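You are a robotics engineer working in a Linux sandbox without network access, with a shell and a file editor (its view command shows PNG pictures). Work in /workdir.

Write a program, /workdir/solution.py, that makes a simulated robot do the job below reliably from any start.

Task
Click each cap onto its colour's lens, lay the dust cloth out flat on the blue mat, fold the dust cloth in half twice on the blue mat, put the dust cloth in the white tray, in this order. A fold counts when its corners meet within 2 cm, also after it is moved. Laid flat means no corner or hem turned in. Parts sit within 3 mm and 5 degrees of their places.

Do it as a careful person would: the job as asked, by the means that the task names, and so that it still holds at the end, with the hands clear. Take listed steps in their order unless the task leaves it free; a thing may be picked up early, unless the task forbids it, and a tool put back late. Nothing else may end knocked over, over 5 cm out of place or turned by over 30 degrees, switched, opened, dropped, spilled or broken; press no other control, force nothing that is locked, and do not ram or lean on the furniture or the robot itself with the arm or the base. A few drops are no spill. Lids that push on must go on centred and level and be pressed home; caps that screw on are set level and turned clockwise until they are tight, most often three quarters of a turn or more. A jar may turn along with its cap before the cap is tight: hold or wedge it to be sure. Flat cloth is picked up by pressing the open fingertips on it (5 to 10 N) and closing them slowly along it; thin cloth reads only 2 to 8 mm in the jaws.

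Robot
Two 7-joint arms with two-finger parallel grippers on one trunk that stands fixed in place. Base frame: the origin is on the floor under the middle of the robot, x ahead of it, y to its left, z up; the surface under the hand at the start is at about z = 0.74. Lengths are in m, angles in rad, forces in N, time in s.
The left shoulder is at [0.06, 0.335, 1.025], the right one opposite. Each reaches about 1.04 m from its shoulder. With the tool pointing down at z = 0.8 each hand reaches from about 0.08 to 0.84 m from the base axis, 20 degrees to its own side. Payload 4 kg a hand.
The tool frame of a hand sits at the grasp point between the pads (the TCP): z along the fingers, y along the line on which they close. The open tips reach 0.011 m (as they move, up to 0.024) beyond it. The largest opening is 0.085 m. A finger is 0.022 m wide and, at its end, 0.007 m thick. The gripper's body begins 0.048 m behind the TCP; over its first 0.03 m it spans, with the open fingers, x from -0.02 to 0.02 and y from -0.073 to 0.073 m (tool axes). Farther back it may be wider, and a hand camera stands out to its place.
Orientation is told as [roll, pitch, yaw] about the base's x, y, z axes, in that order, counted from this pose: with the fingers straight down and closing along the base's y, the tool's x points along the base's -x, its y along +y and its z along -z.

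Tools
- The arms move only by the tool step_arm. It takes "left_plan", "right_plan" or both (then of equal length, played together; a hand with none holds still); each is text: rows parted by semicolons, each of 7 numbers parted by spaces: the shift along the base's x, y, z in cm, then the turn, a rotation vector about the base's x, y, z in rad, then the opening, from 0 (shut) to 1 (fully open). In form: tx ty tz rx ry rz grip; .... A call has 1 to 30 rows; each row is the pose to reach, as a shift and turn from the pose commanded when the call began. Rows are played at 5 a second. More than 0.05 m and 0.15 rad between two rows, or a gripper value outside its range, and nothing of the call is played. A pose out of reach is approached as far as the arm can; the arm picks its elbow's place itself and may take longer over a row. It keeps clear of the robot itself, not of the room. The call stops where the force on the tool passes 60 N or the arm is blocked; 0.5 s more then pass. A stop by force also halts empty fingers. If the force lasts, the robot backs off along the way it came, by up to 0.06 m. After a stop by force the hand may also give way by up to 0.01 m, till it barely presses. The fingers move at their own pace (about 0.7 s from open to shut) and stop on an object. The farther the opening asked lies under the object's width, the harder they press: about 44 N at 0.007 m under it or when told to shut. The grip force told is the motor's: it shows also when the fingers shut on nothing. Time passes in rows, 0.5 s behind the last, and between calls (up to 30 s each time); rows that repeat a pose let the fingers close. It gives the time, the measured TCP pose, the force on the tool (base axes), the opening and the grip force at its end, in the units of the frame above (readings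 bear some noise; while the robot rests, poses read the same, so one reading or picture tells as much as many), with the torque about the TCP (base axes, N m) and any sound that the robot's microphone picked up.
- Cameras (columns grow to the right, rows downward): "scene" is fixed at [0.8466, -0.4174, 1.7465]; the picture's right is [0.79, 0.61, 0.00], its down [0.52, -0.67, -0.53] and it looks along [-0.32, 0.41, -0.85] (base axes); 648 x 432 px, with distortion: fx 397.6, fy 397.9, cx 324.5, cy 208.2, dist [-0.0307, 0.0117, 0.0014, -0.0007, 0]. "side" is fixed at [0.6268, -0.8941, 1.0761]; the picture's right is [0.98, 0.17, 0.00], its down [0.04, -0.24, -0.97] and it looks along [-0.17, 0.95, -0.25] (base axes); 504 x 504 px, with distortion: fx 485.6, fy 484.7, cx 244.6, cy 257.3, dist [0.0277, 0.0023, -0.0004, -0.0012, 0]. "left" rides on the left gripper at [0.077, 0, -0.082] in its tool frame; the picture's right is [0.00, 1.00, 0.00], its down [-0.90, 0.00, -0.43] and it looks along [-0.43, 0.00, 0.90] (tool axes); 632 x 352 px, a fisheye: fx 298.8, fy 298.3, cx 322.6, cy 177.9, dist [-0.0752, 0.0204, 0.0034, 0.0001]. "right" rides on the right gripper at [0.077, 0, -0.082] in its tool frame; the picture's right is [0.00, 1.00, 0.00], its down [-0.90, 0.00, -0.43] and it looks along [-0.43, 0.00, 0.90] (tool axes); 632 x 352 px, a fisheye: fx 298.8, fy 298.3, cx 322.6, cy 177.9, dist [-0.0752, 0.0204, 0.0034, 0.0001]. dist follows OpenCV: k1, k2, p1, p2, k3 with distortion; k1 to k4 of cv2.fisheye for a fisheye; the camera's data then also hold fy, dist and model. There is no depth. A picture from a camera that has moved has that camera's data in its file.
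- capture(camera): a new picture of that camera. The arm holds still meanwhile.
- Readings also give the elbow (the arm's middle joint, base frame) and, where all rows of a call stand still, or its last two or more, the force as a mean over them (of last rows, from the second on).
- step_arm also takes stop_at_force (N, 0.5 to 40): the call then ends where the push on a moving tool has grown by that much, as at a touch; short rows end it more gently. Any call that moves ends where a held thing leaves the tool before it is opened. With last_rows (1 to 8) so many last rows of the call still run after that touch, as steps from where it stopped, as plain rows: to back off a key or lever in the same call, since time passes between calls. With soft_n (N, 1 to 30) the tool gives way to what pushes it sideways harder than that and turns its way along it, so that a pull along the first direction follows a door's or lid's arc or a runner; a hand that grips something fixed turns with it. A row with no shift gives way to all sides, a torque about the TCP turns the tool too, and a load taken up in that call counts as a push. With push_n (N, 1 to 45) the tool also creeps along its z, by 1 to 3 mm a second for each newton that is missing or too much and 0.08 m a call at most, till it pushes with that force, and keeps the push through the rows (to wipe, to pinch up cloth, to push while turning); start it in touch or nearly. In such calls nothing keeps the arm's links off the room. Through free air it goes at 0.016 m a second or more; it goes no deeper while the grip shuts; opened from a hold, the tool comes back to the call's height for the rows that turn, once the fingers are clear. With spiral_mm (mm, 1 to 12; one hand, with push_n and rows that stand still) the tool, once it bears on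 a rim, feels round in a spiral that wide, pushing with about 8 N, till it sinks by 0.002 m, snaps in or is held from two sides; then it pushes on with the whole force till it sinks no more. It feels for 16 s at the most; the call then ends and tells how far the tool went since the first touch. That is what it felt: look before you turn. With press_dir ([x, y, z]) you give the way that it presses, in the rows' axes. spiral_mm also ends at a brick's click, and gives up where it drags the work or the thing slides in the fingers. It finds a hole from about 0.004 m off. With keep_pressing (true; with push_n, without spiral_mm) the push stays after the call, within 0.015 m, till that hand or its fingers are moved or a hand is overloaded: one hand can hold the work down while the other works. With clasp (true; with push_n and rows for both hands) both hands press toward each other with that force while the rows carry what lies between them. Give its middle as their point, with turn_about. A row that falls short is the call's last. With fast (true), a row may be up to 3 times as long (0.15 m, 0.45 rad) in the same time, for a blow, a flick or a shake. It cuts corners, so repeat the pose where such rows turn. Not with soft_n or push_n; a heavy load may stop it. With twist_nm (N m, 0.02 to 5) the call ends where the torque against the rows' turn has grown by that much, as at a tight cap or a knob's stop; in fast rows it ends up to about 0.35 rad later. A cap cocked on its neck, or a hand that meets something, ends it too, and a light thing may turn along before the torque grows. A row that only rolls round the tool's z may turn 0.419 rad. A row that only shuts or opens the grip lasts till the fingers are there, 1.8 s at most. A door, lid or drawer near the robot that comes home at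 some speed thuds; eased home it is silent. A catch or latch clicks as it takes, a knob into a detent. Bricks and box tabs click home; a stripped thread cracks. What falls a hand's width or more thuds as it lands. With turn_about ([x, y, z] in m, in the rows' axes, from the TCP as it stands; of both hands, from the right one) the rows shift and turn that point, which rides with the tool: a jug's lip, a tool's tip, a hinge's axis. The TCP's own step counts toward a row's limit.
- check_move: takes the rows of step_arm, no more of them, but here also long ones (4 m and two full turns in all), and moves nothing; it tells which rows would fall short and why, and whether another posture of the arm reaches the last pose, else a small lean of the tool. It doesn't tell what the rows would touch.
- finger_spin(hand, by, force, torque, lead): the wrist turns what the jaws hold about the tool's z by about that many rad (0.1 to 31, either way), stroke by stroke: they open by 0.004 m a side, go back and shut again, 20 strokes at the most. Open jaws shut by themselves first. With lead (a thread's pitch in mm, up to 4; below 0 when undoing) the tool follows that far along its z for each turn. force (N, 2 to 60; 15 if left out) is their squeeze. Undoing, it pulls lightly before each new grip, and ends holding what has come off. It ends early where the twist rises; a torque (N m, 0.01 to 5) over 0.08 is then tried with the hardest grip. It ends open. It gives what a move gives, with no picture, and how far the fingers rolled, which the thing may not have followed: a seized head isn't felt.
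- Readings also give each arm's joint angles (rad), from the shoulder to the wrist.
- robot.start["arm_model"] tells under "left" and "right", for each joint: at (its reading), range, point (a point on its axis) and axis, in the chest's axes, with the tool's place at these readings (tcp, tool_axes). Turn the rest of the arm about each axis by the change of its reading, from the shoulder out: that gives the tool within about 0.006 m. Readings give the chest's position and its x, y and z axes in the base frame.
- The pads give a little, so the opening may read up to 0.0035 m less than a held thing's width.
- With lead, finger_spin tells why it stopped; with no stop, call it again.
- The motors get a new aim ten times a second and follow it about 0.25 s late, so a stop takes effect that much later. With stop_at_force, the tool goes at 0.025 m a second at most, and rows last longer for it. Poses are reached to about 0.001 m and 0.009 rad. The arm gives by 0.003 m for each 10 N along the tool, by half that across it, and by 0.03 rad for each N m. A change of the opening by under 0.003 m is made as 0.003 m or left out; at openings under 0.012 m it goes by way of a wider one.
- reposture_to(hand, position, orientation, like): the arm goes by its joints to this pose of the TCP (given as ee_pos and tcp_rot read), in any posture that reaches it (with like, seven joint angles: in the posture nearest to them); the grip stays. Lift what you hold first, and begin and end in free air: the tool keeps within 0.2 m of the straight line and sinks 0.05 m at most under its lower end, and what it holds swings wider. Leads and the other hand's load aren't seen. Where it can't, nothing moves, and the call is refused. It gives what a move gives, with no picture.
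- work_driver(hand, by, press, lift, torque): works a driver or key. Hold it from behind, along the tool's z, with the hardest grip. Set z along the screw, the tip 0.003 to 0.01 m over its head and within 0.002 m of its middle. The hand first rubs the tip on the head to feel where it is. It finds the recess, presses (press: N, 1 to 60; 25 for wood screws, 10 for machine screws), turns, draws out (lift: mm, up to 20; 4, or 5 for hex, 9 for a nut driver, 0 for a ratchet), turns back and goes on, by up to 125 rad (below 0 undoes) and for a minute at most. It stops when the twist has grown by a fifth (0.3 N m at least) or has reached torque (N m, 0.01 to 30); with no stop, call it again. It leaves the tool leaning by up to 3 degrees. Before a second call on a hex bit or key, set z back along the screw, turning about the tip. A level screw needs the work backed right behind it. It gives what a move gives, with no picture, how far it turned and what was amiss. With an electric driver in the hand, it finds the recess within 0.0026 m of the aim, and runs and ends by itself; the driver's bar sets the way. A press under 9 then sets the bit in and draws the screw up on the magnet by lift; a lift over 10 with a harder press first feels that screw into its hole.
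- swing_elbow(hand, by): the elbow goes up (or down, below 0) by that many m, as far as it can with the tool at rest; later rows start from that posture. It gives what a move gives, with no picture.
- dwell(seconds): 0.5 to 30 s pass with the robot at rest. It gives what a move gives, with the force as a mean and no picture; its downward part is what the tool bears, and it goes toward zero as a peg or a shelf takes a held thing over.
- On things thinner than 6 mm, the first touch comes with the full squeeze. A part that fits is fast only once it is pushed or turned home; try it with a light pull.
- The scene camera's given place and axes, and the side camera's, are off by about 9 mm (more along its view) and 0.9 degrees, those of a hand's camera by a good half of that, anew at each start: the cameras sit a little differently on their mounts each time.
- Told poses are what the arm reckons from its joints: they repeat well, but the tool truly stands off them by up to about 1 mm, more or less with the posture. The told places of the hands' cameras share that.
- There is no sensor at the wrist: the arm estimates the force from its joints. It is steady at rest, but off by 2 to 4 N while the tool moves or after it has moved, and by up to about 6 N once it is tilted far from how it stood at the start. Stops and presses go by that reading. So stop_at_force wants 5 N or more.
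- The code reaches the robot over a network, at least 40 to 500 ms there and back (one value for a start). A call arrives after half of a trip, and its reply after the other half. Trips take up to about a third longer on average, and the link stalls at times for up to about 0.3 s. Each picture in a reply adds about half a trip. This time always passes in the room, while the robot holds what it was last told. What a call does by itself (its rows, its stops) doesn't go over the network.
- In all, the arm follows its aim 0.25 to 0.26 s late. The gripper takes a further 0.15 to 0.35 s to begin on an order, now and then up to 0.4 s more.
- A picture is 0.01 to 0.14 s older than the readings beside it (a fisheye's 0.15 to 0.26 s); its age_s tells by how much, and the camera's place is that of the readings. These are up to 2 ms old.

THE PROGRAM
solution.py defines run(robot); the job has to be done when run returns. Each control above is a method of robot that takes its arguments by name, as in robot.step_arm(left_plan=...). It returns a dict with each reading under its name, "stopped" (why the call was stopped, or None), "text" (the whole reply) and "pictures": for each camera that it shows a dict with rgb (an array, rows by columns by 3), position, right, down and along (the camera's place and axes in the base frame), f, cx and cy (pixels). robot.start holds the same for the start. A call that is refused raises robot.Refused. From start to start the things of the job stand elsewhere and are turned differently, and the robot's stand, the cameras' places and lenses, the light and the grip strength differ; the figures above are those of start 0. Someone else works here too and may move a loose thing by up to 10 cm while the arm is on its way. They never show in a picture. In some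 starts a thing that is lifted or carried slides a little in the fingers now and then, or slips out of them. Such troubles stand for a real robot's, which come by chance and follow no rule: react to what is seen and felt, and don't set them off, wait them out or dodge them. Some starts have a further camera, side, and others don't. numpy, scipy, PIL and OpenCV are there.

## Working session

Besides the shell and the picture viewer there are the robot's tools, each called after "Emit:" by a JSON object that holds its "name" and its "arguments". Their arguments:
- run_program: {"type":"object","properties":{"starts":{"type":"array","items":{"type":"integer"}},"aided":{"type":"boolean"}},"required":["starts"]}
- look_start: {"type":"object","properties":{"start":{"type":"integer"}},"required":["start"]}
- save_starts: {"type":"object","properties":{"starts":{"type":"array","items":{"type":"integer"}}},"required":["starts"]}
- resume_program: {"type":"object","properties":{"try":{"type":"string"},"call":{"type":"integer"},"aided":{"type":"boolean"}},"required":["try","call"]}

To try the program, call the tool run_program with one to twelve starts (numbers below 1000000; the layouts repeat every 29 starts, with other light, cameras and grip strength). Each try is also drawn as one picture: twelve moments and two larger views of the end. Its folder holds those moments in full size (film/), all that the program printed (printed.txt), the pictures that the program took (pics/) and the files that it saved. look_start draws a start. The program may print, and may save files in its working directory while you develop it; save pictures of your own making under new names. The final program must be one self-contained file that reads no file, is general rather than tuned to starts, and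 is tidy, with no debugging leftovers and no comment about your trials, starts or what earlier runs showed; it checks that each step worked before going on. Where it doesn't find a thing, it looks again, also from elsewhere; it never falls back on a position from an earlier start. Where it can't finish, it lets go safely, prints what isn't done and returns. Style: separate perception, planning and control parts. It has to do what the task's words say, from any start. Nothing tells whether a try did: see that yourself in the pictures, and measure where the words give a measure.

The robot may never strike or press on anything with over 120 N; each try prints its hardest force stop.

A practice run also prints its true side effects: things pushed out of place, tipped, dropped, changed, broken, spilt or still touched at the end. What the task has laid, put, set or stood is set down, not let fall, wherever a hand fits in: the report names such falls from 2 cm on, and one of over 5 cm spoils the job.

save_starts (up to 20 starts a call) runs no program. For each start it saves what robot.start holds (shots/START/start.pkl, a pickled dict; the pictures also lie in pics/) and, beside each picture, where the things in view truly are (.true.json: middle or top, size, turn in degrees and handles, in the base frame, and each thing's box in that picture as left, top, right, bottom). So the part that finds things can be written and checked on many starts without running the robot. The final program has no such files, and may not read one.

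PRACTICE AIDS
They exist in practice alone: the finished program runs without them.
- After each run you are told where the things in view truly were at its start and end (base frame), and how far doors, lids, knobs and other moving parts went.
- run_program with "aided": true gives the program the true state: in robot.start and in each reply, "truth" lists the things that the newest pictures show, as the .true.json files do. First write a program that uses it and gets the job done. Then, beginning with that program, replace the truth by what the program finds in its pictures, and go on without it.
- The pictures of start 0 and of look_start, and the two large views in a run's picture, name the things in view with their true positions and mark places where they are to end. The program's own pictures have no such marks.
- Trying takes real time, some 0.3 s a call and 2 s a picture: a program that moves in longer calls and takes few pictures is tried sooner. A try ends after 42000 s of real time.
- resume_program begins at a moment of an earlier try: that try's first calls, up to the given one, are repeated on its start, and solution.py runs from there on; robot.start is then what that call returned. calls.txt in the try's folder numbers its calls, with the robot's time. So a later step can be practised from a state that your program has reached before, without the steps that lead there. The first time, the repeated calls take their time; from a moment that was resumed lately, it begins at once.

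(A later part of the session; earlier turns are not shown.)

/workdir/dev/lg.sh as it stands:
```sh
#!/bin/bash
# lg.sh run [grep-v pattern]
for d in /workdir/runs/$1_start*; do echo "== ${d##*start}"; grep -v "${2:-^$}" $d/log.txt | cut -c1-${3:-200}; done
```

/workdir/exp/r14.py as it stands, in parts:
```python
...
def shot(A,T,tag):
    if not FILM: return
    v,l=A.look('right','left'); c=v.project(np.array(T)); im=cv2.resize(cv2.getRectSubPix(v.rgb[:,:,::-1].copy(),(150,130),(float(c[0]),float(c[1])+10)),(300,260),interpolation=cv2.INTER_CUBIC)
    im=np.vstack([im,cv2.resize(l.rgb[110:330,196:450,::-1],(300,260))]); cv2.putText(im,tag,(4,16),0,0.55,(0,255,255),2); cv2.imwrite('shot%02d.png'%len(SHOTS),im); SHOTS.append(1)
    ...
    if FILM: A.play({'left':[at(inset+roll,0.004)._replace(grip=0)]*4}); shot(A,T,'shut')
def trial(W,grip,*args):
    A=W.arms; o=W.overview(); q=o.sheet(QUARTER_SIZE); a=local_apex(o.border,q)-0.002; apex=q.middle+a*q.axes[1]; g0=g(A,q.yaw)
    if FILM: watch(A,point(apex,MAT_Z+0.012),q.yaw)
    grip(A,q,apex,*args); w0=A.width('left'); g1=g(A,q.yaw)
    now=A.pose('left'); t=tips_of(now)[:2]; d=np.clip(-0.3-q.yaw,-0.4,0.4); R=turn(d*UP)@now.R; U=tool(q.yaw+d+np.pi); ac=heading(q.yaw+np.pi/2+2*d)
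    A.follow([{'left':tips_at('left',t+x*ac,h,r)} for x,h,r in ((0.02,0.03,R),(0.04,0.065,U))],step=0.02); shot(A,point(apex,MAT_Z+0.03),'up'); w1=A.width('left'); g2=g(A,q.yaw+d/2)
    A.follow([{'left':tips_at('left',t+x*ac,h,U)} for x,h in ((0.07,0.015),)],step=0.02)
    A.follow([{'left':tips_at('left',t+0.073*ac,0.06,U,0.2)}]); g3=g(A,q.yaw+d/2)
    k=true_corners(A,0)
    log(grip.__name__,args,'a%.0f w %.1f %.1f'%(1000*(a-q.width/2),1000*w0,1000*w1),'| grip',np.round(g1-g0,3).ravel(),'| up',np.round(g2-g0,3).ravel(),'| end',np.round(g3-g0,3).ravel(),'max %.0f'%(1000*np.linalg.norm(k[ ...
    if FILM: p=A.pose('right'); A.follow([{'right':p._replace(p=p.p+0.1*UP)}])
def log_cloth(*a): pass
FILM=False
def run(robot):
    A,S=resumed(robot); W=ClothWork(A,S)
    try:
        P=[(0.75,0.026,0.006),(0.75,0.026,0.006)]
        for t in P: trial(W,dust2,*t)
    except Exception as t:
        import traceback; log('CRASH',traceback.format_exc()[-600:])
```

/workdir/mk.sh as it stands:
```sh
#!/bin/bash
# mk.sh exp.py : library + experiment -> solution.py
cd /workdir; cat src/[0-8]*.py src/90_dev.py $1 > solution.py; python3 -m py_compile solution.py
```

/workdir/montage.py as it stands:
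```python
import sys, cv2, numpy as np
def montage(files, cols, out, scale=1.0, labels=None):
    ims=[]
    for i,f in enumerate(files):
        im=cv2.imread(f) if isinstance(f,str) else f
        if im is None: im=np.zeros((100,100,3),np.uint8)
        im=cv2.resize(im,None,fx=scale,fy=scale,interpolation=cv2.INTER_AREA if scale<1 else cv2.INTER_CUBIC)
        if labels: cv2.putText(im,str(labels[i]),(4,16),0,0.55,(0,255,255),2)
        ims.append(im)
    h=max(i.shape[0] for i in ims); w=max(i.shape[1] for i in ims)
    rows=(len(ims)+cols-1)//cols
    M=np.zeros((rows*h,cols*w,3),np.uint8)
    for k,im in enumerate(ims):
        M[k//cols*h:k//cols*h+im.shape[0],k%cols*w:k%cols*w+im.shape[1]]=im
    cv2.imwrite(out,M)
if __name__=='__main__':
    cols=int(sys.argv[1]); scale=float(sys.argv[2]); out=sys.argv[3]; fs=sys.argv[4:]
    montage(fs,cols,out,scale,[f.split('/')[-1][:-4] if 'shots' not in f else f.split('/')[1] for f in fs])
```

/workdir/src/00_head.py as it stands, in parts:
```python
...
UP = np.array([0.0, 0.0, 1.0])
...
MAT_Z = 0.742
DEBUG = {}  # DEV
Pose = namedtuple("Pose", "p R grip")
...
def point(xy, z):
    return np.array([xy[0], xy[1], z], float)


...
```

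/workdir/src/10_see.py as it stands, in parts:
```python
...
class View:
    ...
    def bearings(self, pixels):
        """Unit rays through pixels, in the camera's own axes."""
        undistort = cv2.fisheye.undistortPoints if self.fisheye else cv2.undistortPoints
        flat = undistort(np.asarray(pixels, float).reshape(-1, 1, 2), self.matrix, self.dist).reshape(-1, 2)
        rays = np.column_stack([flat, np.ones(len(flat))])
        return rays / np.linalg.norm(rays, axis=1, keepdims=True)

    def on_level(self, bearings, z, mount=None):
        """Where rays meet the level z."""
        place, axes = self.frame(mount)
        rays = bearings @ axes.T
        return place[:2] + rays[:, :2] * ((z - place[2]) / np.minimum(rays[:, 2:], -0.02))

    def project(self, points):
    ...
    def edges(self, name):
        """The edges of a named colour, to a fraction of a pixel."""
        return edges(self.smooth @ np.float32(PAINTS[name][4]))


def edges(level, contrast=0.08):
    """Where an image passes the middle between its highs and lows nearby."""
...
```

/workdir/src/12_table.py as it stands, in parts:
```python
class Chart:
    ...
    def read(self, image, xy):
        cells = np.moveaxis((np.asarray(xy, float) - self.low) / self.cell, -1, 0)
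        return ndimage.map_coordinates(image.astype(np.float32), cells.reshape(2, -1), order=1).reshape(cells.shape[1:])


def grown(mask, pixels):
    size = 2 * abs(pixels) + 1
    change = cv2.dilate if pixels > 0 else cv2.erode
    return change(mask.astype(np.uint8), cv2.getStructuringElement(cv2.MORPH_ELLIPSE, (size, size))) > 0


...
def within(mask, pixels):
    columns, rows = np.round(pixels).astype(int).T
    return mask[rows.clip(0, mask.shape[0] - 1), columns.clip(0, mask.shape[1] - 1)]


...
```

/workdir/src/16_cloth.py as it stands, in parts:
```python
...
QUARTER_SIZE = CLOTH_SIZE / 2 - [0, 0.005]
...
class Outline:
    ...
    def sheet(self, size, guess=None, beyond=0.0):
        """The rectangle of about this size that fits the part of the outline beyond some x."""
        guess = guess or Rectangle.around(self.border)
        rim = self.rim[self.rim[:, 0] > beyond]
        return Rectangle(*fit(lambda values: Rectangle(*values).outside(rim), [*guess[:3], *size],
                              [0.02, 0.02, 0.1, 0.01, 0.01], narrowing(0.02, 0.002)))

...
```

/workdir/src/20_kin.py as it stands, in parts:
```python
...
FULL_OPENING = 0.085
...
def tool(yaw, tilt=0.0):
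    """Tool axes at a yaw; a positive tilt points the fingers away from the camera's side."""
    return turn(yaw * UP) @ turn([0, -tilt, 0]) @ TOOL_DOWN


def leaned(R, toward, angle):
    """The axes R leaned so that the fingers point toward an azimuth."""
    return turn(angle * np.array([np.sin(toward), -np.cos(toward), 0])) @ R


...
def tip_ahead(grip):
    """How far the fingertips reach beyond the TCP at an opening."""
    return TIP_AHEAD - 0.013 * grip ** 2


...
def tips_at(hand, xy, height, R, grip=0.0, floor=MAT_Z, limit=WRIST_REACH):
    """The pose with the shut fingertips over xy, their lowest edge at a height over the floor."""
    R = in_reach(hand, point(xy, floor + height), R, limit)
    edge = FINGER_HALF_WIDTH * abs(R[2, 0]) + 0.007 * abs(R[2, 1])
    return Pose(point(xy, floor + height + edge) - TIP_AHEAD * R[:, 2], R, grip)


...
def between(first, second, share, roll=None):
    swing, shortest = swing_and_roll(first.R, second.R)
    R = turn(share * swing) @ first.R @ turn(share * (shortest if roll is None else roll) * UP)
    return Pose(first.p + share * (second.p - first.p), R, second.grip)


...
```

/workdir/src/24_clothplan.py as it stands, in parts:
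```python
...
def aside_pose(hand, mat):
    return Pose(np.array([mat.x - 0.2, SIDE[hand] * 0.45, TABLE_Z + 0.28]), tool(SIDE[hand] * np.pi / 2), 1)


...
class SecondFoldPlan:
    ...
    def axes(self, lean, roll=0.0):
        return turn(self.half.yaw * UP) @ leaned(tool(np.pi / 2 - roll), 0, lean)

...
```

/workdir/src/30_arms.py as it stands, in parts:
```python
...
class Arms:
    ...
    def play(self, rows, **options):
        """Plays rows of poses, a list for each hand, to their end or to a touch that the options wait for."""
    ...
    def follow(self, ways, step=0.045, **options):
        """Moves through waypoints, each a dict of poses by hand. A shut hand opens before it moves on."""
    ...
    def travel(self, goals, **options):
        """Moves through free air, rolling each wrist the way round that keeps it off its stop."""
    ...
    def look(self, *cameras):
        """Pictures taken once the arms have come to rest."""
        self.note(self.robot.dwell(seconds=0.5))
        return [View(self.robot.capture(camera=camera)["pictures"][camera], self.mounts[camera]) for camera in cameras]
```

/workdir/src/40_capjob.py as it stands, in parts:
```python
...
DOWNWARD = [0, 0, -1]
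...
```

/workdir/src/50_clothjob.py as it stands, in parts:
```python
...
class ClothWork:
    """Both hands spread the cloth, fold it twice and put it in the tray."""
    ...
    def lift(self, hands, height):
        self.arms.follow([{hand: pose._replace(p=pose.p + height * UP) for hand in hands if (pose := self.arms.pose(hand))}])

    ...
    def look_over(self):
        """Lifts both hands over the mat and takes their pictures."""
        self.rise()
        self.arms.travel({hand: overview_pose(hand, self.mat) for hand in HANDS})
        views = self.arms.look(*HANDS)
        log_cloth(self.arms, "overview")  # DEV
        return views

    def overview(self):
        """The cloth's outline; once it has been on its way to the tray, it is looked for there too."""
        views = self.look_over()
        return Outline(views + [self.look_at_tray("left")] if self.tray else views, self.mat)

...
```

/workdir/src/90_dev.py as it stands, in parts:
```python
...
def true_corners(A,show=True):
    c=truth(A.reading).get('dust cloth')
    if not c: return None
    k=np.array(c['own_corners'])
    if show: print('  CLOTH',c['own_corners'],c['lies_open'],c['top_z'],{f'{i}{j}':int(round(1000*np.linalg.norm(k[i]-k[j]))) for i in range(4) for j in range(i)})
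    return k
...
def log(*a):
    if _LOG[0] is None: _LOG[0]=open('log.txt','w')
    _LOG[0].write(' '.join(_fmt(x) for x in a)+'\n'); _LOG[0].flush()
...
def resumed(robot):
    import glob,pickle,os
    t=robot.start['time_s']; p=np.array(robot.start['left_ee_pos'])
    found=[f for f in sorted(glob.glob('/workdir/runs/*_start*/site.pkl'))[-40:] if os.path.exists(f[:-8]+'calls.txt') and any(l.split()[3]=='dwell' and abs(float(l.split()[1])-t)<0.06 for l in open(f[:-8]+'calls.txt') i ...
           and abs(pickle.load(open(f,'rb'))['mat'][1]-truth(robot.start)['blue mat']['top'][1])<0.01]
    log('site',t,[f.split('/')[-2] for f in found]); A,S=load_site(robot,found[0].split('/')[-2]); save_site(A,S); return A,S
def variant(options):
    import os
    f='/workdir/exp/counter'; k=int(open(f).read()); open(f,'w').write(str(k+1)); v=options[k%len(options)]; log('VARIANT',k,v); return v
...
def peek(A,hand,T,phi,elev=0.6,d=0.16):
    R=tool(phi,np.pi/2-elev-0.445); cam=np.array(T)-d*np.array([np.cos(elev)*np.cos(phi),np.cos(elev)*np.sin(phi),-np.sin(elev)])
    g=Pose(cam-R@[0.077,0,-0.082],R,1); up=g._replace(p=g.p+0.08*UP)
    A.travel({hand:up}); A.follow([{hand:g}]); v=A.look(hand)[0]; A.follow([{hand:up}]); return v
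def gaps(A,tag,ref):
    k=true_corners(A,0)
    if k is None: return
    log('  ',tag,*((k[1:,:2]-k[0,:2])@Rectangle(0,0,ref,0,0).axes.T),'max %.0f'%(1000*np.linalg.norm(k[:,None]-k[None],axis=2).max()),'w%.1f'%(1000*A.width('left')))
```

```bash
cd /workdir && python3 - <<'E'
s=open('exp/r14.py').read()
s=s.replace("def trial(","""def true_apex(A,q,apex):
    R=tool(q.yaw+np.pi); A.travel({'left':tips_at('left',apex,0.075,R,0.6)}); view=A.look('left')[0]
    red,_,blue=np.moveaxis(view.smooth,-1,0); warmth=(red-blue)/(red+blue+0.05); px=edges(warmth,0.3); px=px[within(grown(warmth>0.25,3)&grown(grown(warmth<-0.1,-1),4),px)]
    p=(view.on_level(view.bearings(px),MAT_Z+0.012)-apex)@q.axes.T; p=p[np.all(np.abs(p)<[0.015,0.025],axis=1)]
    DEBUG['apex']='apex %d %.1f'%(len(p),1000*np.median(p[:,1])); return apex+np.median(p[:,1])*q.axes[1]
def tent(A,q,apex,inset,roll,lean=0.15,w0=0.042):
    apex=true_apex(A,q,apex)
    R=leaned(tool(q.yaw+np.pi),q.yaw-np.pi/2,lean); ac=q.axes[1]; y=R[:,1]*np.sign(R[:2,1]@ac); T=point(apex,MAT_Z+0.012)
    def at(x,h,w=w0): return Pose(point(apex-x*ac,MAT_Z+h)+w/2*y-tip_ahead(w/FULL_OPENING)*R[:,2],R,w/FULL_OPENING)
    low=0.0015+(w0+0.007)*np.sin(lean)
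    A.follow([{'left':at(inset,0.035)}]); A.follow([{'left':at(inset,0.018)}],step=0.008); shot(A,T,'touch')
    A.follow([{'left':at(inset+roll,low)}],step=0.006); shot(A,T,'rolled')
    ws=np.linspace(w0,0.0125,10)[1:]; f=lambda w: 0.0015+(w+0.007)*np.sin(lean)
    rows=[at(inset+roll,max(f(w),0.005),w) for w in ws]; last=[at(inset+roll,0.005,0.004)._replace(grip=0)]*4
    A.play({'left':rows+([] if FILM else last)}); shot(A,T,'12')
    if FILM: A.play({'left':last}); shot(A,T,'shut')
def trial(""")
s=s.replace("'a%.0f w %.1f %.1f'%(1000*(a-q.width/2),","DEBUG.get('apex'),'W%.0f w %.1f %.1f'%(1000*(a+q.width/2),")
a=s.index("        P=[(0.75"); b=s.index("    except Exception")
s=s[:a]+"""        for t in [(0.012,0.02),(0.012,0.012)]: trial(W,tent,*t)
"""+s[b:]
s=s.replace("FILM=False","FILM=True")
open('exp/r14.py','w').write(s)
E
./mk.sh exp/r14.py
```

```text
(no output)
```

Emit:
{"name": "resume_program", "arguments": {"try": "104_start12", "call": 91, "aided": true}}

```text
start 12: the program ran to its end; ended at 262 s after 67 calls; force stops 0; side effects: none; picture: runs/106_start12/film.png
truly, at the start (base frame, m): purple lens cap middle [0.64, -0.492, 0.746], turned 77.0 degrees; red lens cap middle [0.678, -0.404, 0.746], turned 83.0 degrees; yellow lens cap middle [0.484, -0.451, 0.746], turned 12.0 degrees; green lens cap middle [0.744, -0.415, 0.746], turned -23.0 degrees; blue lens cap middle [0.585, -0.412, 0.746], turned -113.0 degrees; dust cloth middle [0.727, -0.045, 0.751], its own corners [[0.62, -0.258, 0.743], [0.764, -0.175, 0.743], [0.842, 0.159, 0.762], [0.714, 0.082, 0.743]], 39% lying open; blue mat top [0.675, -0.01, 0.742], turned -90.0 degrees; white tray top [0.64, 0.403, 0.744], turned -91.0 degrees; chamber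 cover middle [0.58, -0.57, 0.757], turned -90.0 degrees; scrap tray middle [0.72, -0.57, 0.751], turned -90.0 degrees
truly, at the end (base frame, m): purple lens cap middle [0.64, -0.492, 0.746], turned 77.0 degrees; red lens cap middle [0.678, -0.404, 0.746], turned 83.0 degrees; yellow lens cap middle [0.484, -0.451, 0.746], turned 12.0 degrees; green lens cap middle [0.744, -0.415, 0.746], turned -23.0 degrees; blue lens cap middle [0.585, -0.412, 0.746], turned -113.0 degrees; dust cloth middle [0.587, 0.09, 0.748], its own corners [[0.476, 0.06, 0.743], [0.471, 0.068, 0.747], [0.482, 0.054, 0.746], [0.479, 0.06, 0.745]], 26% lying open; blue mat top [0.675, -0.01, 0.742], turned -90.0 degrees; white tray top [0.64, 0.403, 0.744], turned -91.0 degrees; white tray middle [0.64, 0.403, 0.755], turned -91.0 degrees
```

```bash
cd /workdir && dev/lg.sh 106 "^site\|^VARI" 200 | sed 's/\.0\([] ]\)/\1/g'; python3 -c "
from montage import montage; import glob,cv2
montage([cv2.imread(f) for f in sorted(glob.glob('runs/106*/shot*.png'))],5,'v/a.png',0.85)"
```

```text
== 12
tent (0.0120 0.0200) apex 45 -3.9 W151 w 5.5 4.1 | grip [1 -0 1 -0 0 1] | up [2 0 -1 -3 0 1] | end [3 0 -1 -3 0 1] max 18
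tent (0.0120 0.0120) apex 16 3.8 W137 w 6.5 4.3 | grip [-1 -0 -0 1 -1 -0] | up [1 0 -0 -0 -0 0] | end [1 0 -0 -1 0 -1] max 18
```

View /workdir/v/a.png

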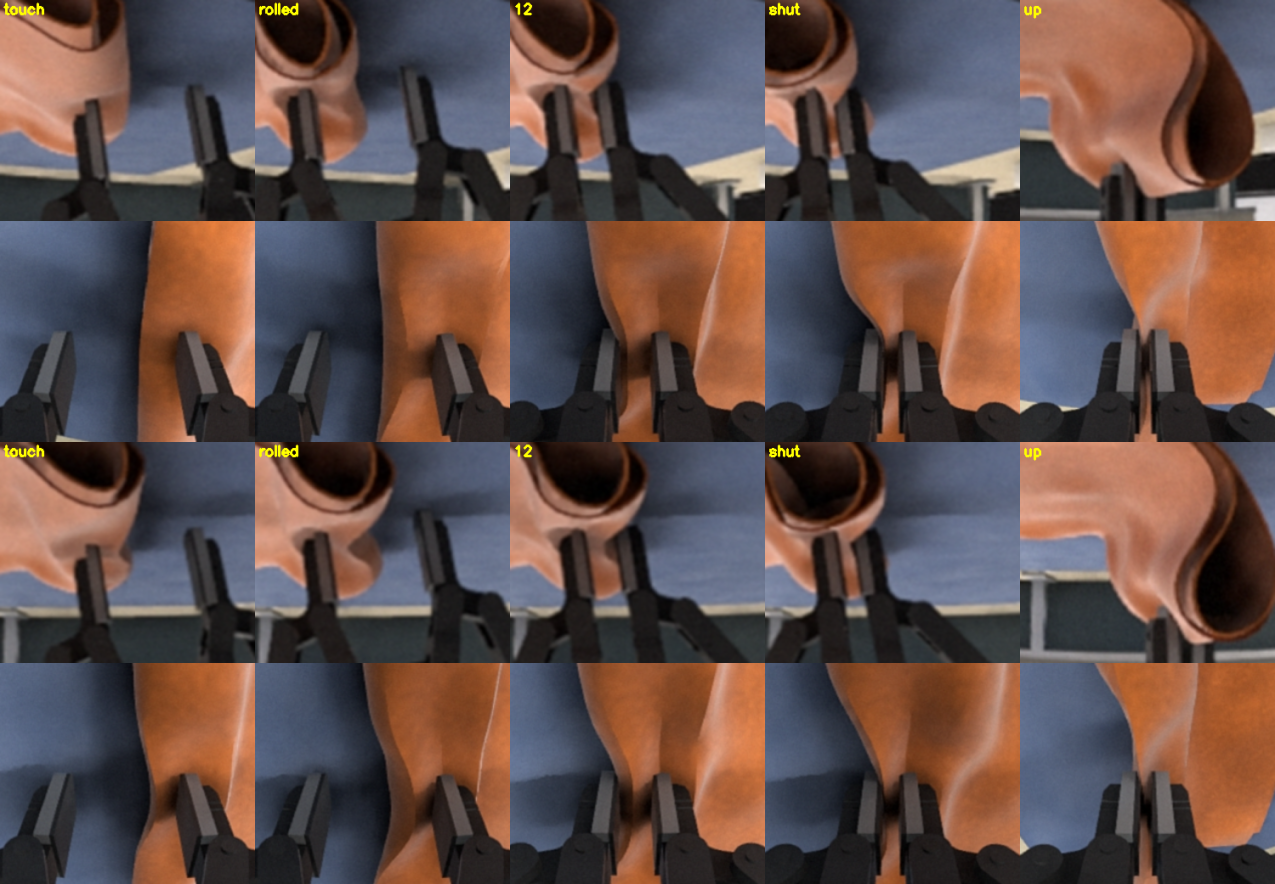

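```bash
cd /workdir && python3 - <<'E'
s=open('exp/r14.py').read()
s=s.replace("def trial(W,grip,*args):","def trial(W,grip,along,*args):").replace("apex=q.middle+a*q.axes[1]; g0","apex=q.middle+a*q.axes[1]+along*q.axes[0]; g0")
s=s.replace("[(0.012,0.02),(0.012,0.012)]","[(0,0.012,0.02),(-0.04,0.012,0.02),(0.035,0.012,0.02)]").replace("FILM=True","FILM=False")
open('exp/r14.py','w').write(s)
E
./mk.sh exp/r14.py
```

```text
(no output)
```

Emit:
{"name": "resume_program", "arguments": {"try": "103_start9", "call": 91, "aided": true}}

```text
start 9: the program ran to its end; ended at 242 s after 44 calls; force stops 0; side effects: none; picture: runs/107_start9/film.png
truly, at the start (base frame, m): purple lens cap middle [0.485, -0.581, 0.746], turned -110.0 degrees; red lens cap middle [0.679, -0.479, 0.746], turned 103.0 degrees; yellow lens cap middle [0.658, -0.418, 0.746], turned -49.0 degrees; green lens cap middle [0.75, -0.443, 0.746], turned 30.0 degrees; blue lens cap middle [0.543, -0.479, 0.746], turned -11.0 degrees; dust cloth middle [0.638, -0.034, 0.751], its own corners [[0.515, -0.236, 0.743], [0.662, -0.167, 0.743], [0.77, 0.16, 0.762], [0.636, 0.094, 0.743]], 39% lying open; blue mat top [0.675, -0.06, 0.742], turned -90.0 degrees; white tray top [0.581, 0.329, 0.744], turned -91.0 degrees; chamber cover middle [0.58, -0.62, 0.757], turned -90.0 degrees; scrap tray middle [0.72, -0.62, 0.751], turned -90.0 degrees
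truly, at the end (base frame, m): purple lens cap middle [0.485, -0.581, 0.746], turned -110.0 degrees; red lens cap middle [0.679, -0.479, 0.746], turned 103.0 degrees; yellow lens cap middle [0.658, -0.418, 0.746], turned -49.0 degrees; green lens cap middle [0.75, -0.443, 0.746], turned 30.0 degrees; blue lens cap middle [0.543, -0.479, 0.746], turned -11.0 degrees; dust cloth middle [0.592, 0.064, 0.748], its own corners [[0.483, 0.024, 0.744], [0.491, 0.051, 0.757], [0.496, 0.027, 0.754], [0.484, 0.024, 0.745]], 25% lying open; blue mat top [0.675, -0.06, 0.742], turned -90.0 degrees; white tray top [0.581, 0.329, 0.744], turned -91.0 degrees; white tray middle [0.581, 0.329, 0.755], turned -91.0 degrees
```

Emit:
{"name": "resume_program", "arguments": {"try": "105_start10", "call": 91, "aided": true}}

```text
start 10: the program ran to its end; ended at 232 s after 44 calls; force stops 0; side effects: none; picture: runs/108_start10/film.png
truly, at the start (base frame, m): purple lens cap middle [0.492, -0.493, 0.746], turned 87.0 degrees; red lens cap middle [0.463, -0.393, 0.746], turned 129.0 degrees; yellow lens cap middle [0.538, -0.421, 0.746], turned -98.0 degrees; green lens cap middle [0.746, -0.416, 0.746], turned -86.0 degrees; blue lens cap middle [0.662, -0.394, 0.746], turned -164.0 degrees; dust cloth middle [0.634, 0.02, 0.751], its own corners [[0.554, -0.204, 0.743], [0.687, -0.106, 0.743], [0.722, 0.237, 0.761], [0.605, 0.144, 0.743]], 39% lying open; blue mat top [0.675, -0.01, 0.742], turned -90.0 degrees; white tray top [0.602, 0.39, 0.744], turned -89.0 degrees; chamber cover middle [0.58, -0.57, 0.757], turned -90.0 degrees; scrap tray middle [0.72, -0.57, 0.751], turned -90.0 degrees
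truly, at the end (base frame, m): purple lens cap middle [0.492, -0.493, 0.746], turned 87.0 degrees; red lens cap middle [0.463, -0.393, 0.746], turned 129.0 degrees; yellow lens cap middle [0.538, -0.421, 0.746], turned -98.0 degrees; green lens cap middle [0.746, -0.416, 0.746], turned -86.0 degrees; blue lens cap middle [0.662, -0.394, 0.746], turned -164.0 degrees; dust cloth middle [0.606, 0.118, 0.747], its own corners [[0.502, 0.073, 0.743], [0.496, 0.091, 0.75], [0.496, 0.07, 0.747], [0.502, 0.072, 0.745]], 28% lying open; blue mat top [0.675, -0.01, 0.742], turned -90.0 degrees; white tray top [0.602, 0.39, 0.744], turned -89.0 degrees; white tray middle [0.602, 0.39, 0.755], turned -89.0 degrees
```

Emit:
{"name": "resume_program", "arguments": {"try": "101_start16", "call": 91, "aided": true}}

```text
start 16: the program ran to its end; ended at 246 s after 44 calls; force stops 0; side effects: none; picture: runs/109_start16/film.png
truly, at the start (base frame, m): purple lens cap middle [0.706, -0.499, 0.746], turned -89.0 degrees; red lens cap middle [0.452, -0.415, 0.746], turned -119.0 degrees; yellow lens cap middle [0.492, -0.471, 0.746], turned -95.0 degrees; green lens cap middle [0.705, -0.439, 0.746], turned -173.0 degrees; blue lens cap middle [0.552, -0.482, 0.746], turned 83.0 degrees; dust cloth middle [0.701, -0.036, 0.751], its own corners [[0.581, -0.241, 0.743], [0.729, -0.167, 0.743], [0.83, 0.16, 0.762], [0.697, 0.092, 0.743]], 38% lying open; blue mat top [0.675, -0.06, 0.742], turned -90.0 degrees; white tray top [0.58, 0.315, 0.744], turned -90.0 degrees; chamber cover middle [0.58, -0.62, 0.757], turned -90.0 degrees; white tray middle [0.58, 0.315, 0.755], turned -90.0 degrees; scrap tray middle [0.72, -0.62, 0.751], turned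 -90.0 degrees
truly, at the end (base frame, m): purple lens cap middle [0.706, -0.499, 0.746], turned -89.0 degrees; red lens cap middle [0.452, -0.415, 0.746], turned -119.0 degrees; yellow lens cap middle [0.492, -0.471, 0.746], turned -95.0 degrees; green lens cap middle [0.705, -0.439, 0.746], turned -173.0 degrees; blue lens cap middle [0.552, -0.482, 0.746], turned 83.0 degrees; dust cloth middle [0.611, 0.062, 0.748], its own corners [[0.509, 0.016, 0.744], [0.506, 0.017, 0.753], [0.512, 0.017, 0.75], [0.51, 0.016, 0.745]], 24% lying open; blue mat top [0.675, -0.06, 0.742], turned -90.0 degrees; white tray top [0.58, 0.315, 0.744], turned -90.0 degrees; white tray middle [0.58, 0.315, 0.755], turned -90.0 degrees
```

```bash
cd /workdir && for r in 107 108 109; do dev/lg.sh $r "^site\|^VARI" 200 | sed 's/\.0\([] ]\)/\1/g'; done
```

```text
== 9
tent (0.0120 0.0200) apex 43 -3.2 W149 w 2 2 | grip [1 14 1 -0 1 -0] | up [7 15 3 -3 -0 0] | end [9 13 4 -5 1 -0] max 27
tent (0.0120 0.0200) apex 27 8.5 W138 w 2.7 2.7 | grip [-3 0 -2 1 -1 0] | up [6 -1 0 -5 -0 -1] | end [9 1 1 -5 -1 -1] max 29
tent (0.0120 0.0200) apex 43 3.1 W140 w 3.2 3.2 | grip [1 -1 1 -1 1 0] | up [-1 1 0 -0 1 0] | end [-4 2 -0 0 0 -0] max 31
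== 10
tent (0.0120 0.0200) apex 38 -5.1 W150 w 12 12 | grip [2 2 0 0 -1 0] | up [3 13 -0 -0 -1 1] | end [3 14 -0 -0 -1 1] max 18
tent (0.0120 0.0200) apex 3 7.5 W144 w 6.7 3.1 | grip [2 6 2 2 1 -0] | up [8 6 -0 2 0 0] | end [9 9 1 4 0 0] max 23
tent (0.0120 0.0200) apex 21 3.6 W145 w 2 2 | grip [-6 -3 -7 -3 0 -1] | up [-10 -6 -8 -5 -0 -0] | end [-11 -7 -8 -5 -1 -0] max 21
== 16
tent (0.0120 0.0200) apex 42 -3.6 W135 w 3.5 3.5 | grip [-1 3 -0 3 -2 1] | up [-2 3 -0 1 -1 0] | end [-1 5 1 3 -0 0] max 11
tent (0.0120 0.0200) apex 43 11.7 W128 w 4.5 1.9 | grip [-1 -1 -1 -0 -1 -1] | up [-0 -1 0 -2 0 -1] | end [-1 -3 -1 -2 -1 -0] max 9
tent (0.0120 0.0200) apex 37 0.7 W132 w 6.4 3.8 | grip [1 0 1 -1 -0 0] | up [-1 -1 1 -2 0 -1] | end [-1 -1 1 -1 1 -1] max 10
```

```bash
cd /workdir && awk '/^SCOOP_INSET|^class SecondFoldPlan/{p=1} p' src_bak_085Y/24_clothplan.py | head -90; awk '/def fold_again/{p=1} /def quartered/{p=0} p' src_bak_085Y/50_clothjob.py; dev/lg.sh 085 " corner \| pinch\|spread\|laid\|slide\|overview\|flat?\| off \|^tray\|straighten\|STEP" 200 | head -50
```

```text
class SecondFoldPlan:
    """Hangs the halved cloth in halves again and lays it down sideways on the mat.

    The left hand pinches the middle of the crease; the right one takes the overhanging edges from above and below.
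    """

    def __init__(self, half, mat, table_edge):
        self.yaw, self.along = half.yaw, half.axes[0]
        self.nip = nip_at("left", half.middle + (half.length / 2 - CREASE_INSET) * self.along, half.yaw + np.pi, EDGE_OPENING)
        self.spot = half.middle + self.along * (table_edge - 0.008 - half.x) / self.along[0]
        self.span = np.linalg.norm(self.nip.xy - self.spot) - 0.011
        self.end = np.array([mat.x - mat.length / 2 + 0.045, min(mat.y + mat.width / 2 - 0.04, 0.19)])

    def lower_finger_at(self, back, z, grip=SCOOP_OPENING, lean=SCOOP_LEAN):
        R = leaned(tool(self.yaw - np.pi / 2), self.yaw, lean)
        tip = point(self.spot - back * self.along, TABLE_Z + z)
        return {"right": Pose(tip + R[:, 1] * grip * FULL_OPENING / 2 - tip_ahead(grip) * R[:, 2], R, grip)}

    def approach(self):
        return [self.lower_finger_at(0.02, 0.13, lean=0.7), self.lower_finger_at(0.045, 0.02),
                self.lower_finger_at(0.04, -0.031), self.lower_finger_at(0, -0.031)]

    def scoop(self):
        return [self.lower_finger_at(0, 0.01), *(self.lower_finger_at(-0.01, 0.011, grip) for grip in (SCOOP_OPENING, 0.4, 0.25, 0.1, 0, 0, 0))]

    def both(self, aside, height, share, grip=0.0):
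        """Both hands, a share of the way from letting the cloth hang to letting it trail."""
        roll = share * np.pi / 2
        R = leaned(tool(roll - np.pi / 2), 0, SCOOP_LEAN - 0.1)
        return {"right": Pose(point(self.end + [0, aside], MAT_Z + height) - TIP_AHEAD * R[:, 2], R, grip),
                "left": tips_at("left", self.end + [self.span, aside - PLEAT_HEIGHT * np.sin(roll)], height - 0.005 - PLEAT_HEIGHT * np.cos(roll),
                                leaned(tool(np.pi), np.pi / 2, -0.45 * share), grip)}

    def hang(self):
        return [self.both(self.spot[1] - self.end[1], 0.17, 0), self.both(-0.22, 0.17, 0)]

    def lay(self):
        return [self.both(-0.17, 0.12, 0.25), self.both(-0.06, 0.04, 0.8), self.both(0, 0.015, 1)]

    def release(self):
        """The right hand slips out of the fold while the left one still holds it."""
        right = self.both(0, 0.015, 1, 0.15)["right"]
        return [{"right": right._replace(p=right.p - 0.05 * right.R[:, 2])}, {"left": self.both(0.025, 0.055, 1, 0.3)["left"]}]


CLAMP_INSET = 0.028
CLAMP_OPENING = 0.6


class StowPlan:
    """The left hand clamps the folded cloth at its last crease and draws it over the wall into the tray."""

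    def __init__(self, folded):
        across = folded.axes[1]
        self.yaw = folded.yaw + np.pi
        self.lead = folded.width / 2 - CLAMP_INSET
        self.spot = folded.middle + self.lead * across
        self.shift = -CLAMP_OPENING * FULL_OPENING / 2 * across
        self.nip = nip_at("left", self.spot - self.shift, self.yaw, CLAMP_OPENING)
        self.across = across

    @staticmethod
    def at(tray, ahead, height, grip=0.0):
        return {"left": tips_at("left", tray.middle + ahead * tray.axes[1], height, tool(tray.yaw + np.pi), grip)}

    def carry(self, tray):
        """The way to just before the tray's wall; none for a cloth that is there already."""
        ahead = (self.spot - tray.middle) @ tray.axes[1]
        return [{"left": tips_at("left", self.spot + 0.03 * self.across, 0.04, tool(self.yaw))},
                *(self.at(tray, *stop) for stop in ((-0.26, 0.05), (-0.16, 0.075)) if stop[0] > ahead)]

    def lower(self, tray):
        return [self.at(tray, 0, 0.07), self.at(tray, self.lead - 0.015, 0.055), self.at(tray, self.lead + 0.012, 0.015)]

    def release(self, tray):
        return [self.at(tray, self.lead + 0.015, 0.06, 0.2)]
    def fold_again(self):
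        outline = self.overview()
        half = outline.half(self.site.table_edge)
        log("half", DEBUG["fits"])  # DEV
        if half is None:
            raise Trouble("the first fold is askew")
        plan = SecondFoldPlan(half, self.mat, self.site.table_edge)
        first, *others = plan.approach()
        self.arms.travel(first)
        self.pinch({"left": plan.nip}, outline, 0.2)
        if not self.arms.holds("left"):
            self.unpinch({"left": plan.nip})
            raise Trouble("the fingers missed the crease")
        self.arms.follow(others)
        self.arms.follow(plan.scoop(), step=0.006)
        log(" scoop", plan.spot, "w", 1000 * self.arms.width("right")); log_cloth(self.arms, "scooped"); self.arms.look("left")  # DEV
        if not self.has_pleat("right"):
            raise Trouble("the fingers did not get both edges")
        self.carry(plan.hang(), 0.03)
        gaps(self.arms, "hung", 0)  # DEV
        self.carry(plan.lay(), 0.02)
        gaps(self.arms, "laid", 0); self.arms.look("left")  # DEV
        self.arms.follow(plan.release(), step=0.015)
        gaps(self.arms, "released", 0)  # DEV
        self.folds = 2

== 8
site 126.5000 (083_start8)
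half ([492 6.8 44 198 299] [-0.7 -0.6 -0.0 1.6 3.8])
 scoop [422 3.8] w 2.9000
 CLOTH scooped t154 [421 -151 742] [414 142 738] 21:2 30:8 open 0.48 top 0.779
   hung [6.0 49] [4.0 51] [5.0 -23] max 75 w2.0
   released [-2.0 29] [-2.0 40] [6.0 14.0] max 40 w25.2
folded [547 114 -75 200 145] area 1.106 [-5.6 -2.2 0.1 3.8 16.3]
CRASH Traceback (most recent call last):
  File "solution.py", line 1866, in run
    W.stow(); gaps(A,'end',0)
    ~~~~~~^^
  File "solution.py", line 1745, in stow
    plan = StowPlan(self.quartered(outline))
                    ~~~~~~~~~~~~~~^^^^^^^^^
  File "solution.py", line 1726, in quartered
    raise Trouble("the second fold is askew")
<run_path>.Trouble: the second fold is askew
```

```bash
cd /workdir && for r in 107_start9 108_start10; do grep dwell runs/$r/calls.txt | tail -3 | tr '\n' ';'; echo; done
cat > exp/r15.py <<'E'
def log_cloth(*a): pass
def run(robot):
    A,S=resumed(robot); W=ClothWork(A,S)
    try:
        W.look_over(); k=true_corners(A,0); A.travel({'right':aside_pose('right',S.mat)}); T=point(k[0],0.746); n=0
        for phi,elev,d in ((np.pi/4,1.3,0.14),(np.pi/4,0.8,0.16),(np.pi/4,0.5,0.18),(np.pi/4+np.pi,1.0,0.16)):
            v=peek(A,'left',T+[0.01,0.01,0],phi,elev,d); k=true_corners(A,0); c=v.project(T+[0.012,0.012,0])
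            im=cv2.resize(cv2.getRectSubPix(v.rgb[:,:,::-1].copy(),(190,150),(float(c[0]),float(c[1]))),(380,300),interpolation=cv2.INTER_CUBIC); cv2.imwrite('shot%d.png'%n,im); n+=1
        log(k)
    except Exception as t:
        import traceback; log('CRASH',traceback.format_exc()[-600:])
E
./mk.sh exp/r15.py
```

```text
112 209.9 s dwell;123 226.6 s dwell;127 230.6 s dwell;
112 198.7 s dwell;123 216.5 s dwell;127 220.5 s dwell;
```

Emit:
{"name": "resume_program", "arguments": {"try": "107_start9", "call": 123, "aided": true}}

```text
start 9: the program ran to its end; ended at 255 s after 25 calls; force stops 0; side effects: none; picture: runs/110_start9/film.png
truly, at the start (base frame, m): purple lens cap middle [0.485, -0.581, 0.746], turned -110.0 degrees; red lens cap middle [0.679, -0.479, 0.746], turned 103.0 degrees; yellow lens cap middle [0.658, -0.418, 0.746], turned -49.0 degrees; green lens cap middle [0.75, -0.443, 0.746], turned 30.0 degrees; blue lens cap middle [0.543, -0.479, 0.746], turned -11.0 degrees; dust cloth middle [0.638, -0.034, 0.751], its own corners [[0.515, -0.236, 0.743], [0.662, -0.167, 0.743], [0.77, 0.16, 0.762], [0.636, 0.094, 0.743]], 39% lying open; blue mat top [0.675, -0.06, 0.742], turned -90.0 degrees; white tray top [0.581, 0.329, 0.744], turned -91.0 degrees; chamber cover middle [0.58, -0.62, 0.757], turned -90.0 degrees; scrap tray middle [0.72, -0.62, 0.751], turned -90.0 degrees
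truly, at the end (base frame, m): purple lens cap middle [0.485, -0.581, 0.746], turned -110.0 degrees; red lens cap middle [0.679, -0.479, 0.746], turned 103.0 degrees; yellow lens cap middle [0.658, -0.418, 0.746], turned -49.0 degrees; green lens cap middle [0.75, -0.443, 0.746], turned 30.0 degrees; blue lens cap middle [0.543, -0.479, 0.746], turned -11.0 degrees; dust cloth middle [0.572, 0.005, 0.748], its own corners [[0.459, -0.016, 0.744], [0.471, 0.007, 0.757], [0.472, -0.014, 0.751], [0.46, -0.016, 0.746]], 26% lying open; blue mat top [0.675, -0.06, 0.742], turned -90.0 degrees; white tray top [0.581, 0.329, 0.744], turned -91.0 degrees; chamber cover middle [0.58, -0.62, 0.757], turned -90.0 degrees; white tray middle [0.581, 0.329, 0.755], turned -91.0 degrees; scrap tray middle [0.72, -0.62, 0.751], turned -90.0 degrees
```

Emit:
{"name": "resume_program", "arguments": {"try": "108_start10", "call": 123, "aided": true}}

```text
start 10: the program ran to its end; ended at 245 s after 25 calls; force stops 0; side effects: none; picture: runs/111_start10/film.png
truly, at the start (base frame, m): purple lens cap middle [0.492, -0.493, 0.746], turned 87.0 degrees; red lens cap middle [0.463, -0.393, 0.746], turned 129.0 degrees; yellow lens cap middle [0.538, -0.421, 0.746], turned -98.0 degrees; green lens cap middle [0.746, -0.416, 0.746], turned -86.0 degrees; blue lens cap middle [0.662, -0.394, 0.746], turned -164.0 degrees; dust cloth middle [0.634, 0.02, 0.751], its own corners [[0.554, -0.204, 0.743], [0.687, -0.106, 0.743], [0.722, 0.237, 0.761], [0.605, 0.144, 0.743]], 39% lying open; blue mat top [0.675, -0.01, 0.742], turned -90.0 degrees; white tray top [0.602, 0.39, 0.744], turned -89.0 degrees; chamber cover middle [0.58, -0.57, 0.757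], turned -90.0 degrees; scrap tray middle [0.72, -0.57, 0.751], turned -90.0 degrees
truly, at the end (base frame, m): purple lens cap middle [0.492, -0.493, 0.746], turned 87.0 degrees; red lens cap middle [0.463, -0.393, 0.746], turned 129.0 degrees; yellow lens cap middle [0.538, -0.421, 0.746], turned -98.0 degrees; green lens cap middle [0.746, -0.416, 0.746], turned -86.0 degrees; blue lens cap middle [0.662, -0.394, 0.746], turned -164.0 degrees; dust cloth middle [0.595, 0.08, 0.748], its own corners [[0.481, 0.05, 0.744], [0.489, 0.07, 0.751], [0.484, 0.049, 0.747], [0.482, 0.049, 0.745]], 27% lying open; blue mat top [0.675, -0.01, 0.742], turned -90.0 degrees; white tray top [0.602, 0.39, 0.744], turned -89.0 degrees; chamber cover middle [0.58, -0.57, 0.757], turned -90.0 degrees; white tray middle [0.602, 0.39, 0.755], turned -89.0 degrees; scrap tray middle [0.72, -0.57, 0.751], turned -90.0 degrees
```

```bash
cd /workdir && dev/lg.sh 110 "^site"; dev/lg.sh 111 "^site"; python3 -c "
from montage import montage; import glob,cv2
montage([cv2.imread(f) for f in sorted(glob.glob('runs/11[01]*/shot*.png'))],4,'v/a.png',1)"
```

```text
== 9
[459 -16.0 744 471 7.0 757 472 -14.0 751 460 -16.0 746]
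== 10
[481 50 744 489 70 751 484 49 747 482 49 745]
```

View /workdir/v/a.png

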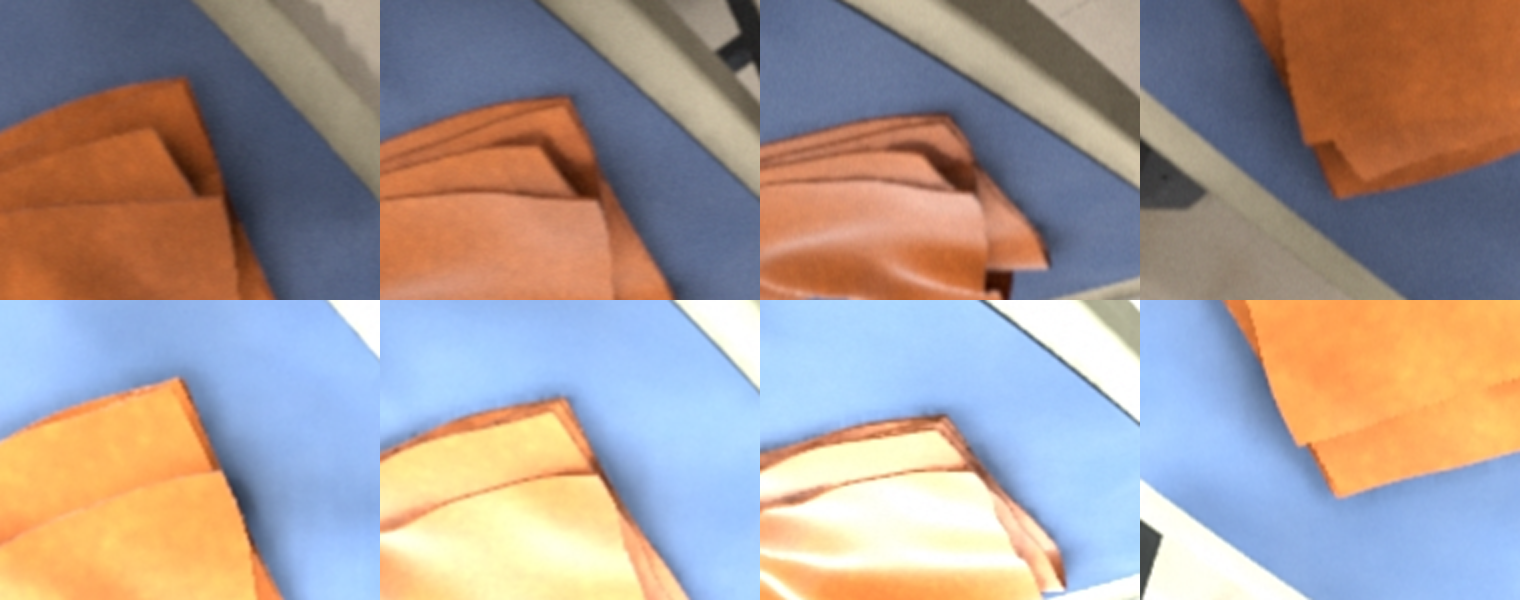

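```bash
cd /workdir && cat > exp/r16.py <<'E'
def log_cloth(*a): pass
def nudge(W,q,force,inset=(0.018,0.018)):
    A=W.arms; k=true_corners(A,0); way=k[[0,2,3],:2].mean(0)-k[1,:2]; start=k[1,:2]+inset@q.axes
    R=tool(np.pi/2+q.yaw); a,b=(tips_at('left',xy,0.006,R) for xy in (start,start+way))
    A.travel({'left':a._replace(p=a.p+0.04*UP)}); A.follow([{'left':a}],step=0.02); gaps(A,'down',q.yaw)
    A.play({'left':[between(a,b,s) for s in (0,0,0,*np.linspace(0,1,7),1)]},push_n=force,press_dir=DOWNWARD); gaps(A,'slid',q.yaw)
    W.lift(['left'],0.04); gaps(A,'up  ',q.yaw); log('   F',force,'way',way@q.axes.T,'k0 moved',(true_corners(A,0)[0,:2]-k[0,:2])@q.axes.T)
def run(robot):
    A,S=resumed(robot); W=ClothWork(A,S)
    try:
        q=W.overview().sheet(QUARTER_SIZE); A.travel({'right':aside_pose('right',S.mat)}); gaps(A,'start',q.yaw); f=variant([4,6])
        for _ in range(2): nudge(W,q,f)
    except Exception as t:
        import traceback; log('CRASH',traceback.format_exc()[-600:])
E
echo 0 > exp/counter; ./mk.sh exp/r16.py; grep dwell runs/105_start10/calls.txt | tail -3;  grep dwell runs/100_start12/calls.txt | tail -4
```

```text
91 170.6 s dwell
93 172.5 s dwell
104 190.8 s dwell
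91 183.5 s dwell
93 185.6 s dwell
105 207.6 s dwell
117 228.7 s dwell
```

Emit:
{"name": "resume_program", "arguments": {"try": "107_start9", "call": 123, "aided": true}}

```text
start 9: the program ran to its end; ended at 244 s after 13 calls; force stops 0; side effects: none; picture: runs/112_start9/film.png
truly, at the start (base frame, m): purple lens cap middle [0.485, -0.581, 0.746], turned -110.0 degrees; red lens cap middle [0.679, -0.479, 0.746], turned 103.0 degrees; yellow lens cap middle [0.658, -0.418, 0.746], turned -49.0 degrees; green lens cap middle [0.75, -0.443, 0.746], turned 30.0 degrees; blue lens cap middle [0.543, -0.479, 0.746], turned -11.0 degrees; dust cloth middle [0.638, -0.034, 0.751], its own corners [[0.515, -0.236, 0.743], [0.662, -0.167, 0.743], [0.77, 0.16, 0.762], [0.636, 0.094, 0.743]], 39% lying open; blue mat top [0.675, -0.06, 0.742], turned -90.0 degrees; white tray top [0.581, 0.329, 0.744], turned -91.0 degrees; chamber cover middle [0.58, -0.62, 0.757], turned -90.0 degrees; scrap tray middle [0.72, -0.62, 0.751], turned -90.0 degrees
truly, at the end (base frame, m): purple lens cap middle [0.485, -0.581, 0.746], turned -110.0 degrees; red lens cap middle [0.679, -0.479, 0.746], turned 103.0 degrees; yellow lens cap middle [0.658, -0.418, 0.746], turned -49.0 degrees; green lens cap middle [0.75, -0.443, 0.746], turned 30.0 degrees; blue lens cap middle [0.543, -0.479, 0.746], turned -11.0 degrees; dust cloth middle [0.56, -0.023, 0.748], its own corners [[0.452, -0.066, 0.744], [0.459, -0.041, 0.757], [0.464, -0.062, 0.751], [0.454, -0.066, 0.745]], 26% lying open; blue mat top [0.675, -0.06, 0.742], turned -90.0 degrees; white tray top [0.581, 0.329, 0.744], turned -91.0 degrees; chamber cover middle [0.58, -0.62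, 0.757], turned -90.0 degrees; white tray middle [0.581, 0.329, 0.755], turned -91.0 degrees; scrap tray middle [0.72, -0.62, 0.751], turned -90.0 degrees
```

Emit:
{"name": "resume_program", "arguments": {"try": "108_start10", "call": 123, "aided": true}}

```text
start 10: the program ran to its end; ended at 234 s after 13 calls; force stops 0; side effects: none; picture: runs/113_start10/film.png
truly, at the start (base frame, m): purple lens cap middle [0.492, -0.493, 0.746], turned 87.0 degrees; red lens cap middle [0.463, -0.393, 0.746], turned 129.0 degrees; yellow lens cap middle [0.538, -0.421, 0.746], turned -98.0 degrees; green lens cap middle [0.746, -0.416, 0.746], turned -86.0 degrees; blue lens cap middle [0.662, -0.394, 0.746], turned -164.0 degrees; dust cloth middle [0.634, 0.02, 0.751], its own corners [[0.554, -0.204, 0.743], [0.687, -0.106, 0.743], [0.722, 0.237, 0.761], [0.605, 0.144, 0.743]], 39% lying open; blue mat top [0.675, -0.01, 0.742], turned -90.0 degrees; white tray top [0.602, 0.39, 0.744], turned -89.0 degrees; chamber cover middle [0.58, -0.57, 0.757], turned -90.0 degrees; scrap tray middle [0.72, -0.57, 0.751], turned -90.0 degrees
truly, at the end (base frame, m): purple lens cap middle [0.492, -0.493, 0.746], turned 87.0 degrees; red lens cap middle [0.463, -0.393, 0.746], turned 129.0 degrees; yellow lens cap middle [0.538, -0.421, 0.746], turned -98.0 degrees; green lens cap middle [0.746, -0.416, 0.746], turned -86.0 degrees; blue lens cap middle [0.662, -0.394, 0.746], turned -164.0 degrees; dust cloth middle [0.585, 0.049, 0.748], its own corners [[0.474, 0.007, 0.743], [0.479, 0.028, 0.75], [0.477, 0.006, 0.747], [0.475, 0.006, 0.745]], 26% lying open; blue mat top [0.675, -0.01, 0.742], turned -90.0 degrees; white tray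 top [0.602, 0.39, 0.744], turned -89.0 degrees; chamber cover middle [0.58, -0.57, 0.757], turned -90.0 degrees; white tray middle [0.602, 0.39, 0.755], turned -89.0 degrees; scrap tray middle [0.72, -0.57, 0.751], turned -90.0 degrees
```

```bash
cd /workdir && dev/lg.sh 112 "^site"; dev/lg.sh 113 "^site"
```

```text
== 9
   start [2.5 26] [11.3 6.7] [0.9 0.4] max 29 w85.3
VARIANT 0 4
   down [2.7 28] [10.9 7.6] [1.9 0.7] max 30 w0.0
   slid [0.5 28] [9.6 8.2] [0.9 0.4] max 30 w0.0
   up   [0.3 26] [10.9 7.6] [1.9 0.7] max 29 w0.0
   F 4 way [1.5 -23] k0 moved [4.7 -25]
   down [-0.1 27] [10.0 7.3] [0.9 0.4] max 29 w0.0
   slid [-2.3 27] [9.6 8.2] [0.9 0.4] max 29 w0.0
   up   [-2.9 26] [9.6 8.2] [1.9 0.7] max 29 w0.0
   F 4 way [4.0 -23] k0 moved [7.5 -24]
== 10
   start [-0.6 22] [3.2 0.3] [1.3 -0.5] max 23 w85.1
VARIANT 1 6
   down [0.3 22] [4.1 0.7] [1.3 -0.5] max 23 w0.0
   slid [-1.0 22] [3.7 1.6] [0.9 0.4] max 23 w0.0
   up   [-1.5 21] [3.2 0.3] [1.3 -0.5] max 23 w0.0
   F 6 way [2.1 -22] k0 moved [4.3 -19.9]
   down [-2.8 22] [3.2 0.3] [1.3 -0.5] max 23 w0.0
   slid [-2.8 22] [3.2 0.3] [1.3 -0.5] max 23 w0.0
   up   [-3.7 21] [3.2 0.3] [1.3 -0.5] max 23 w0.0
   F 6 way [3.0 -21] k0 moved [6.4 -22]
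```

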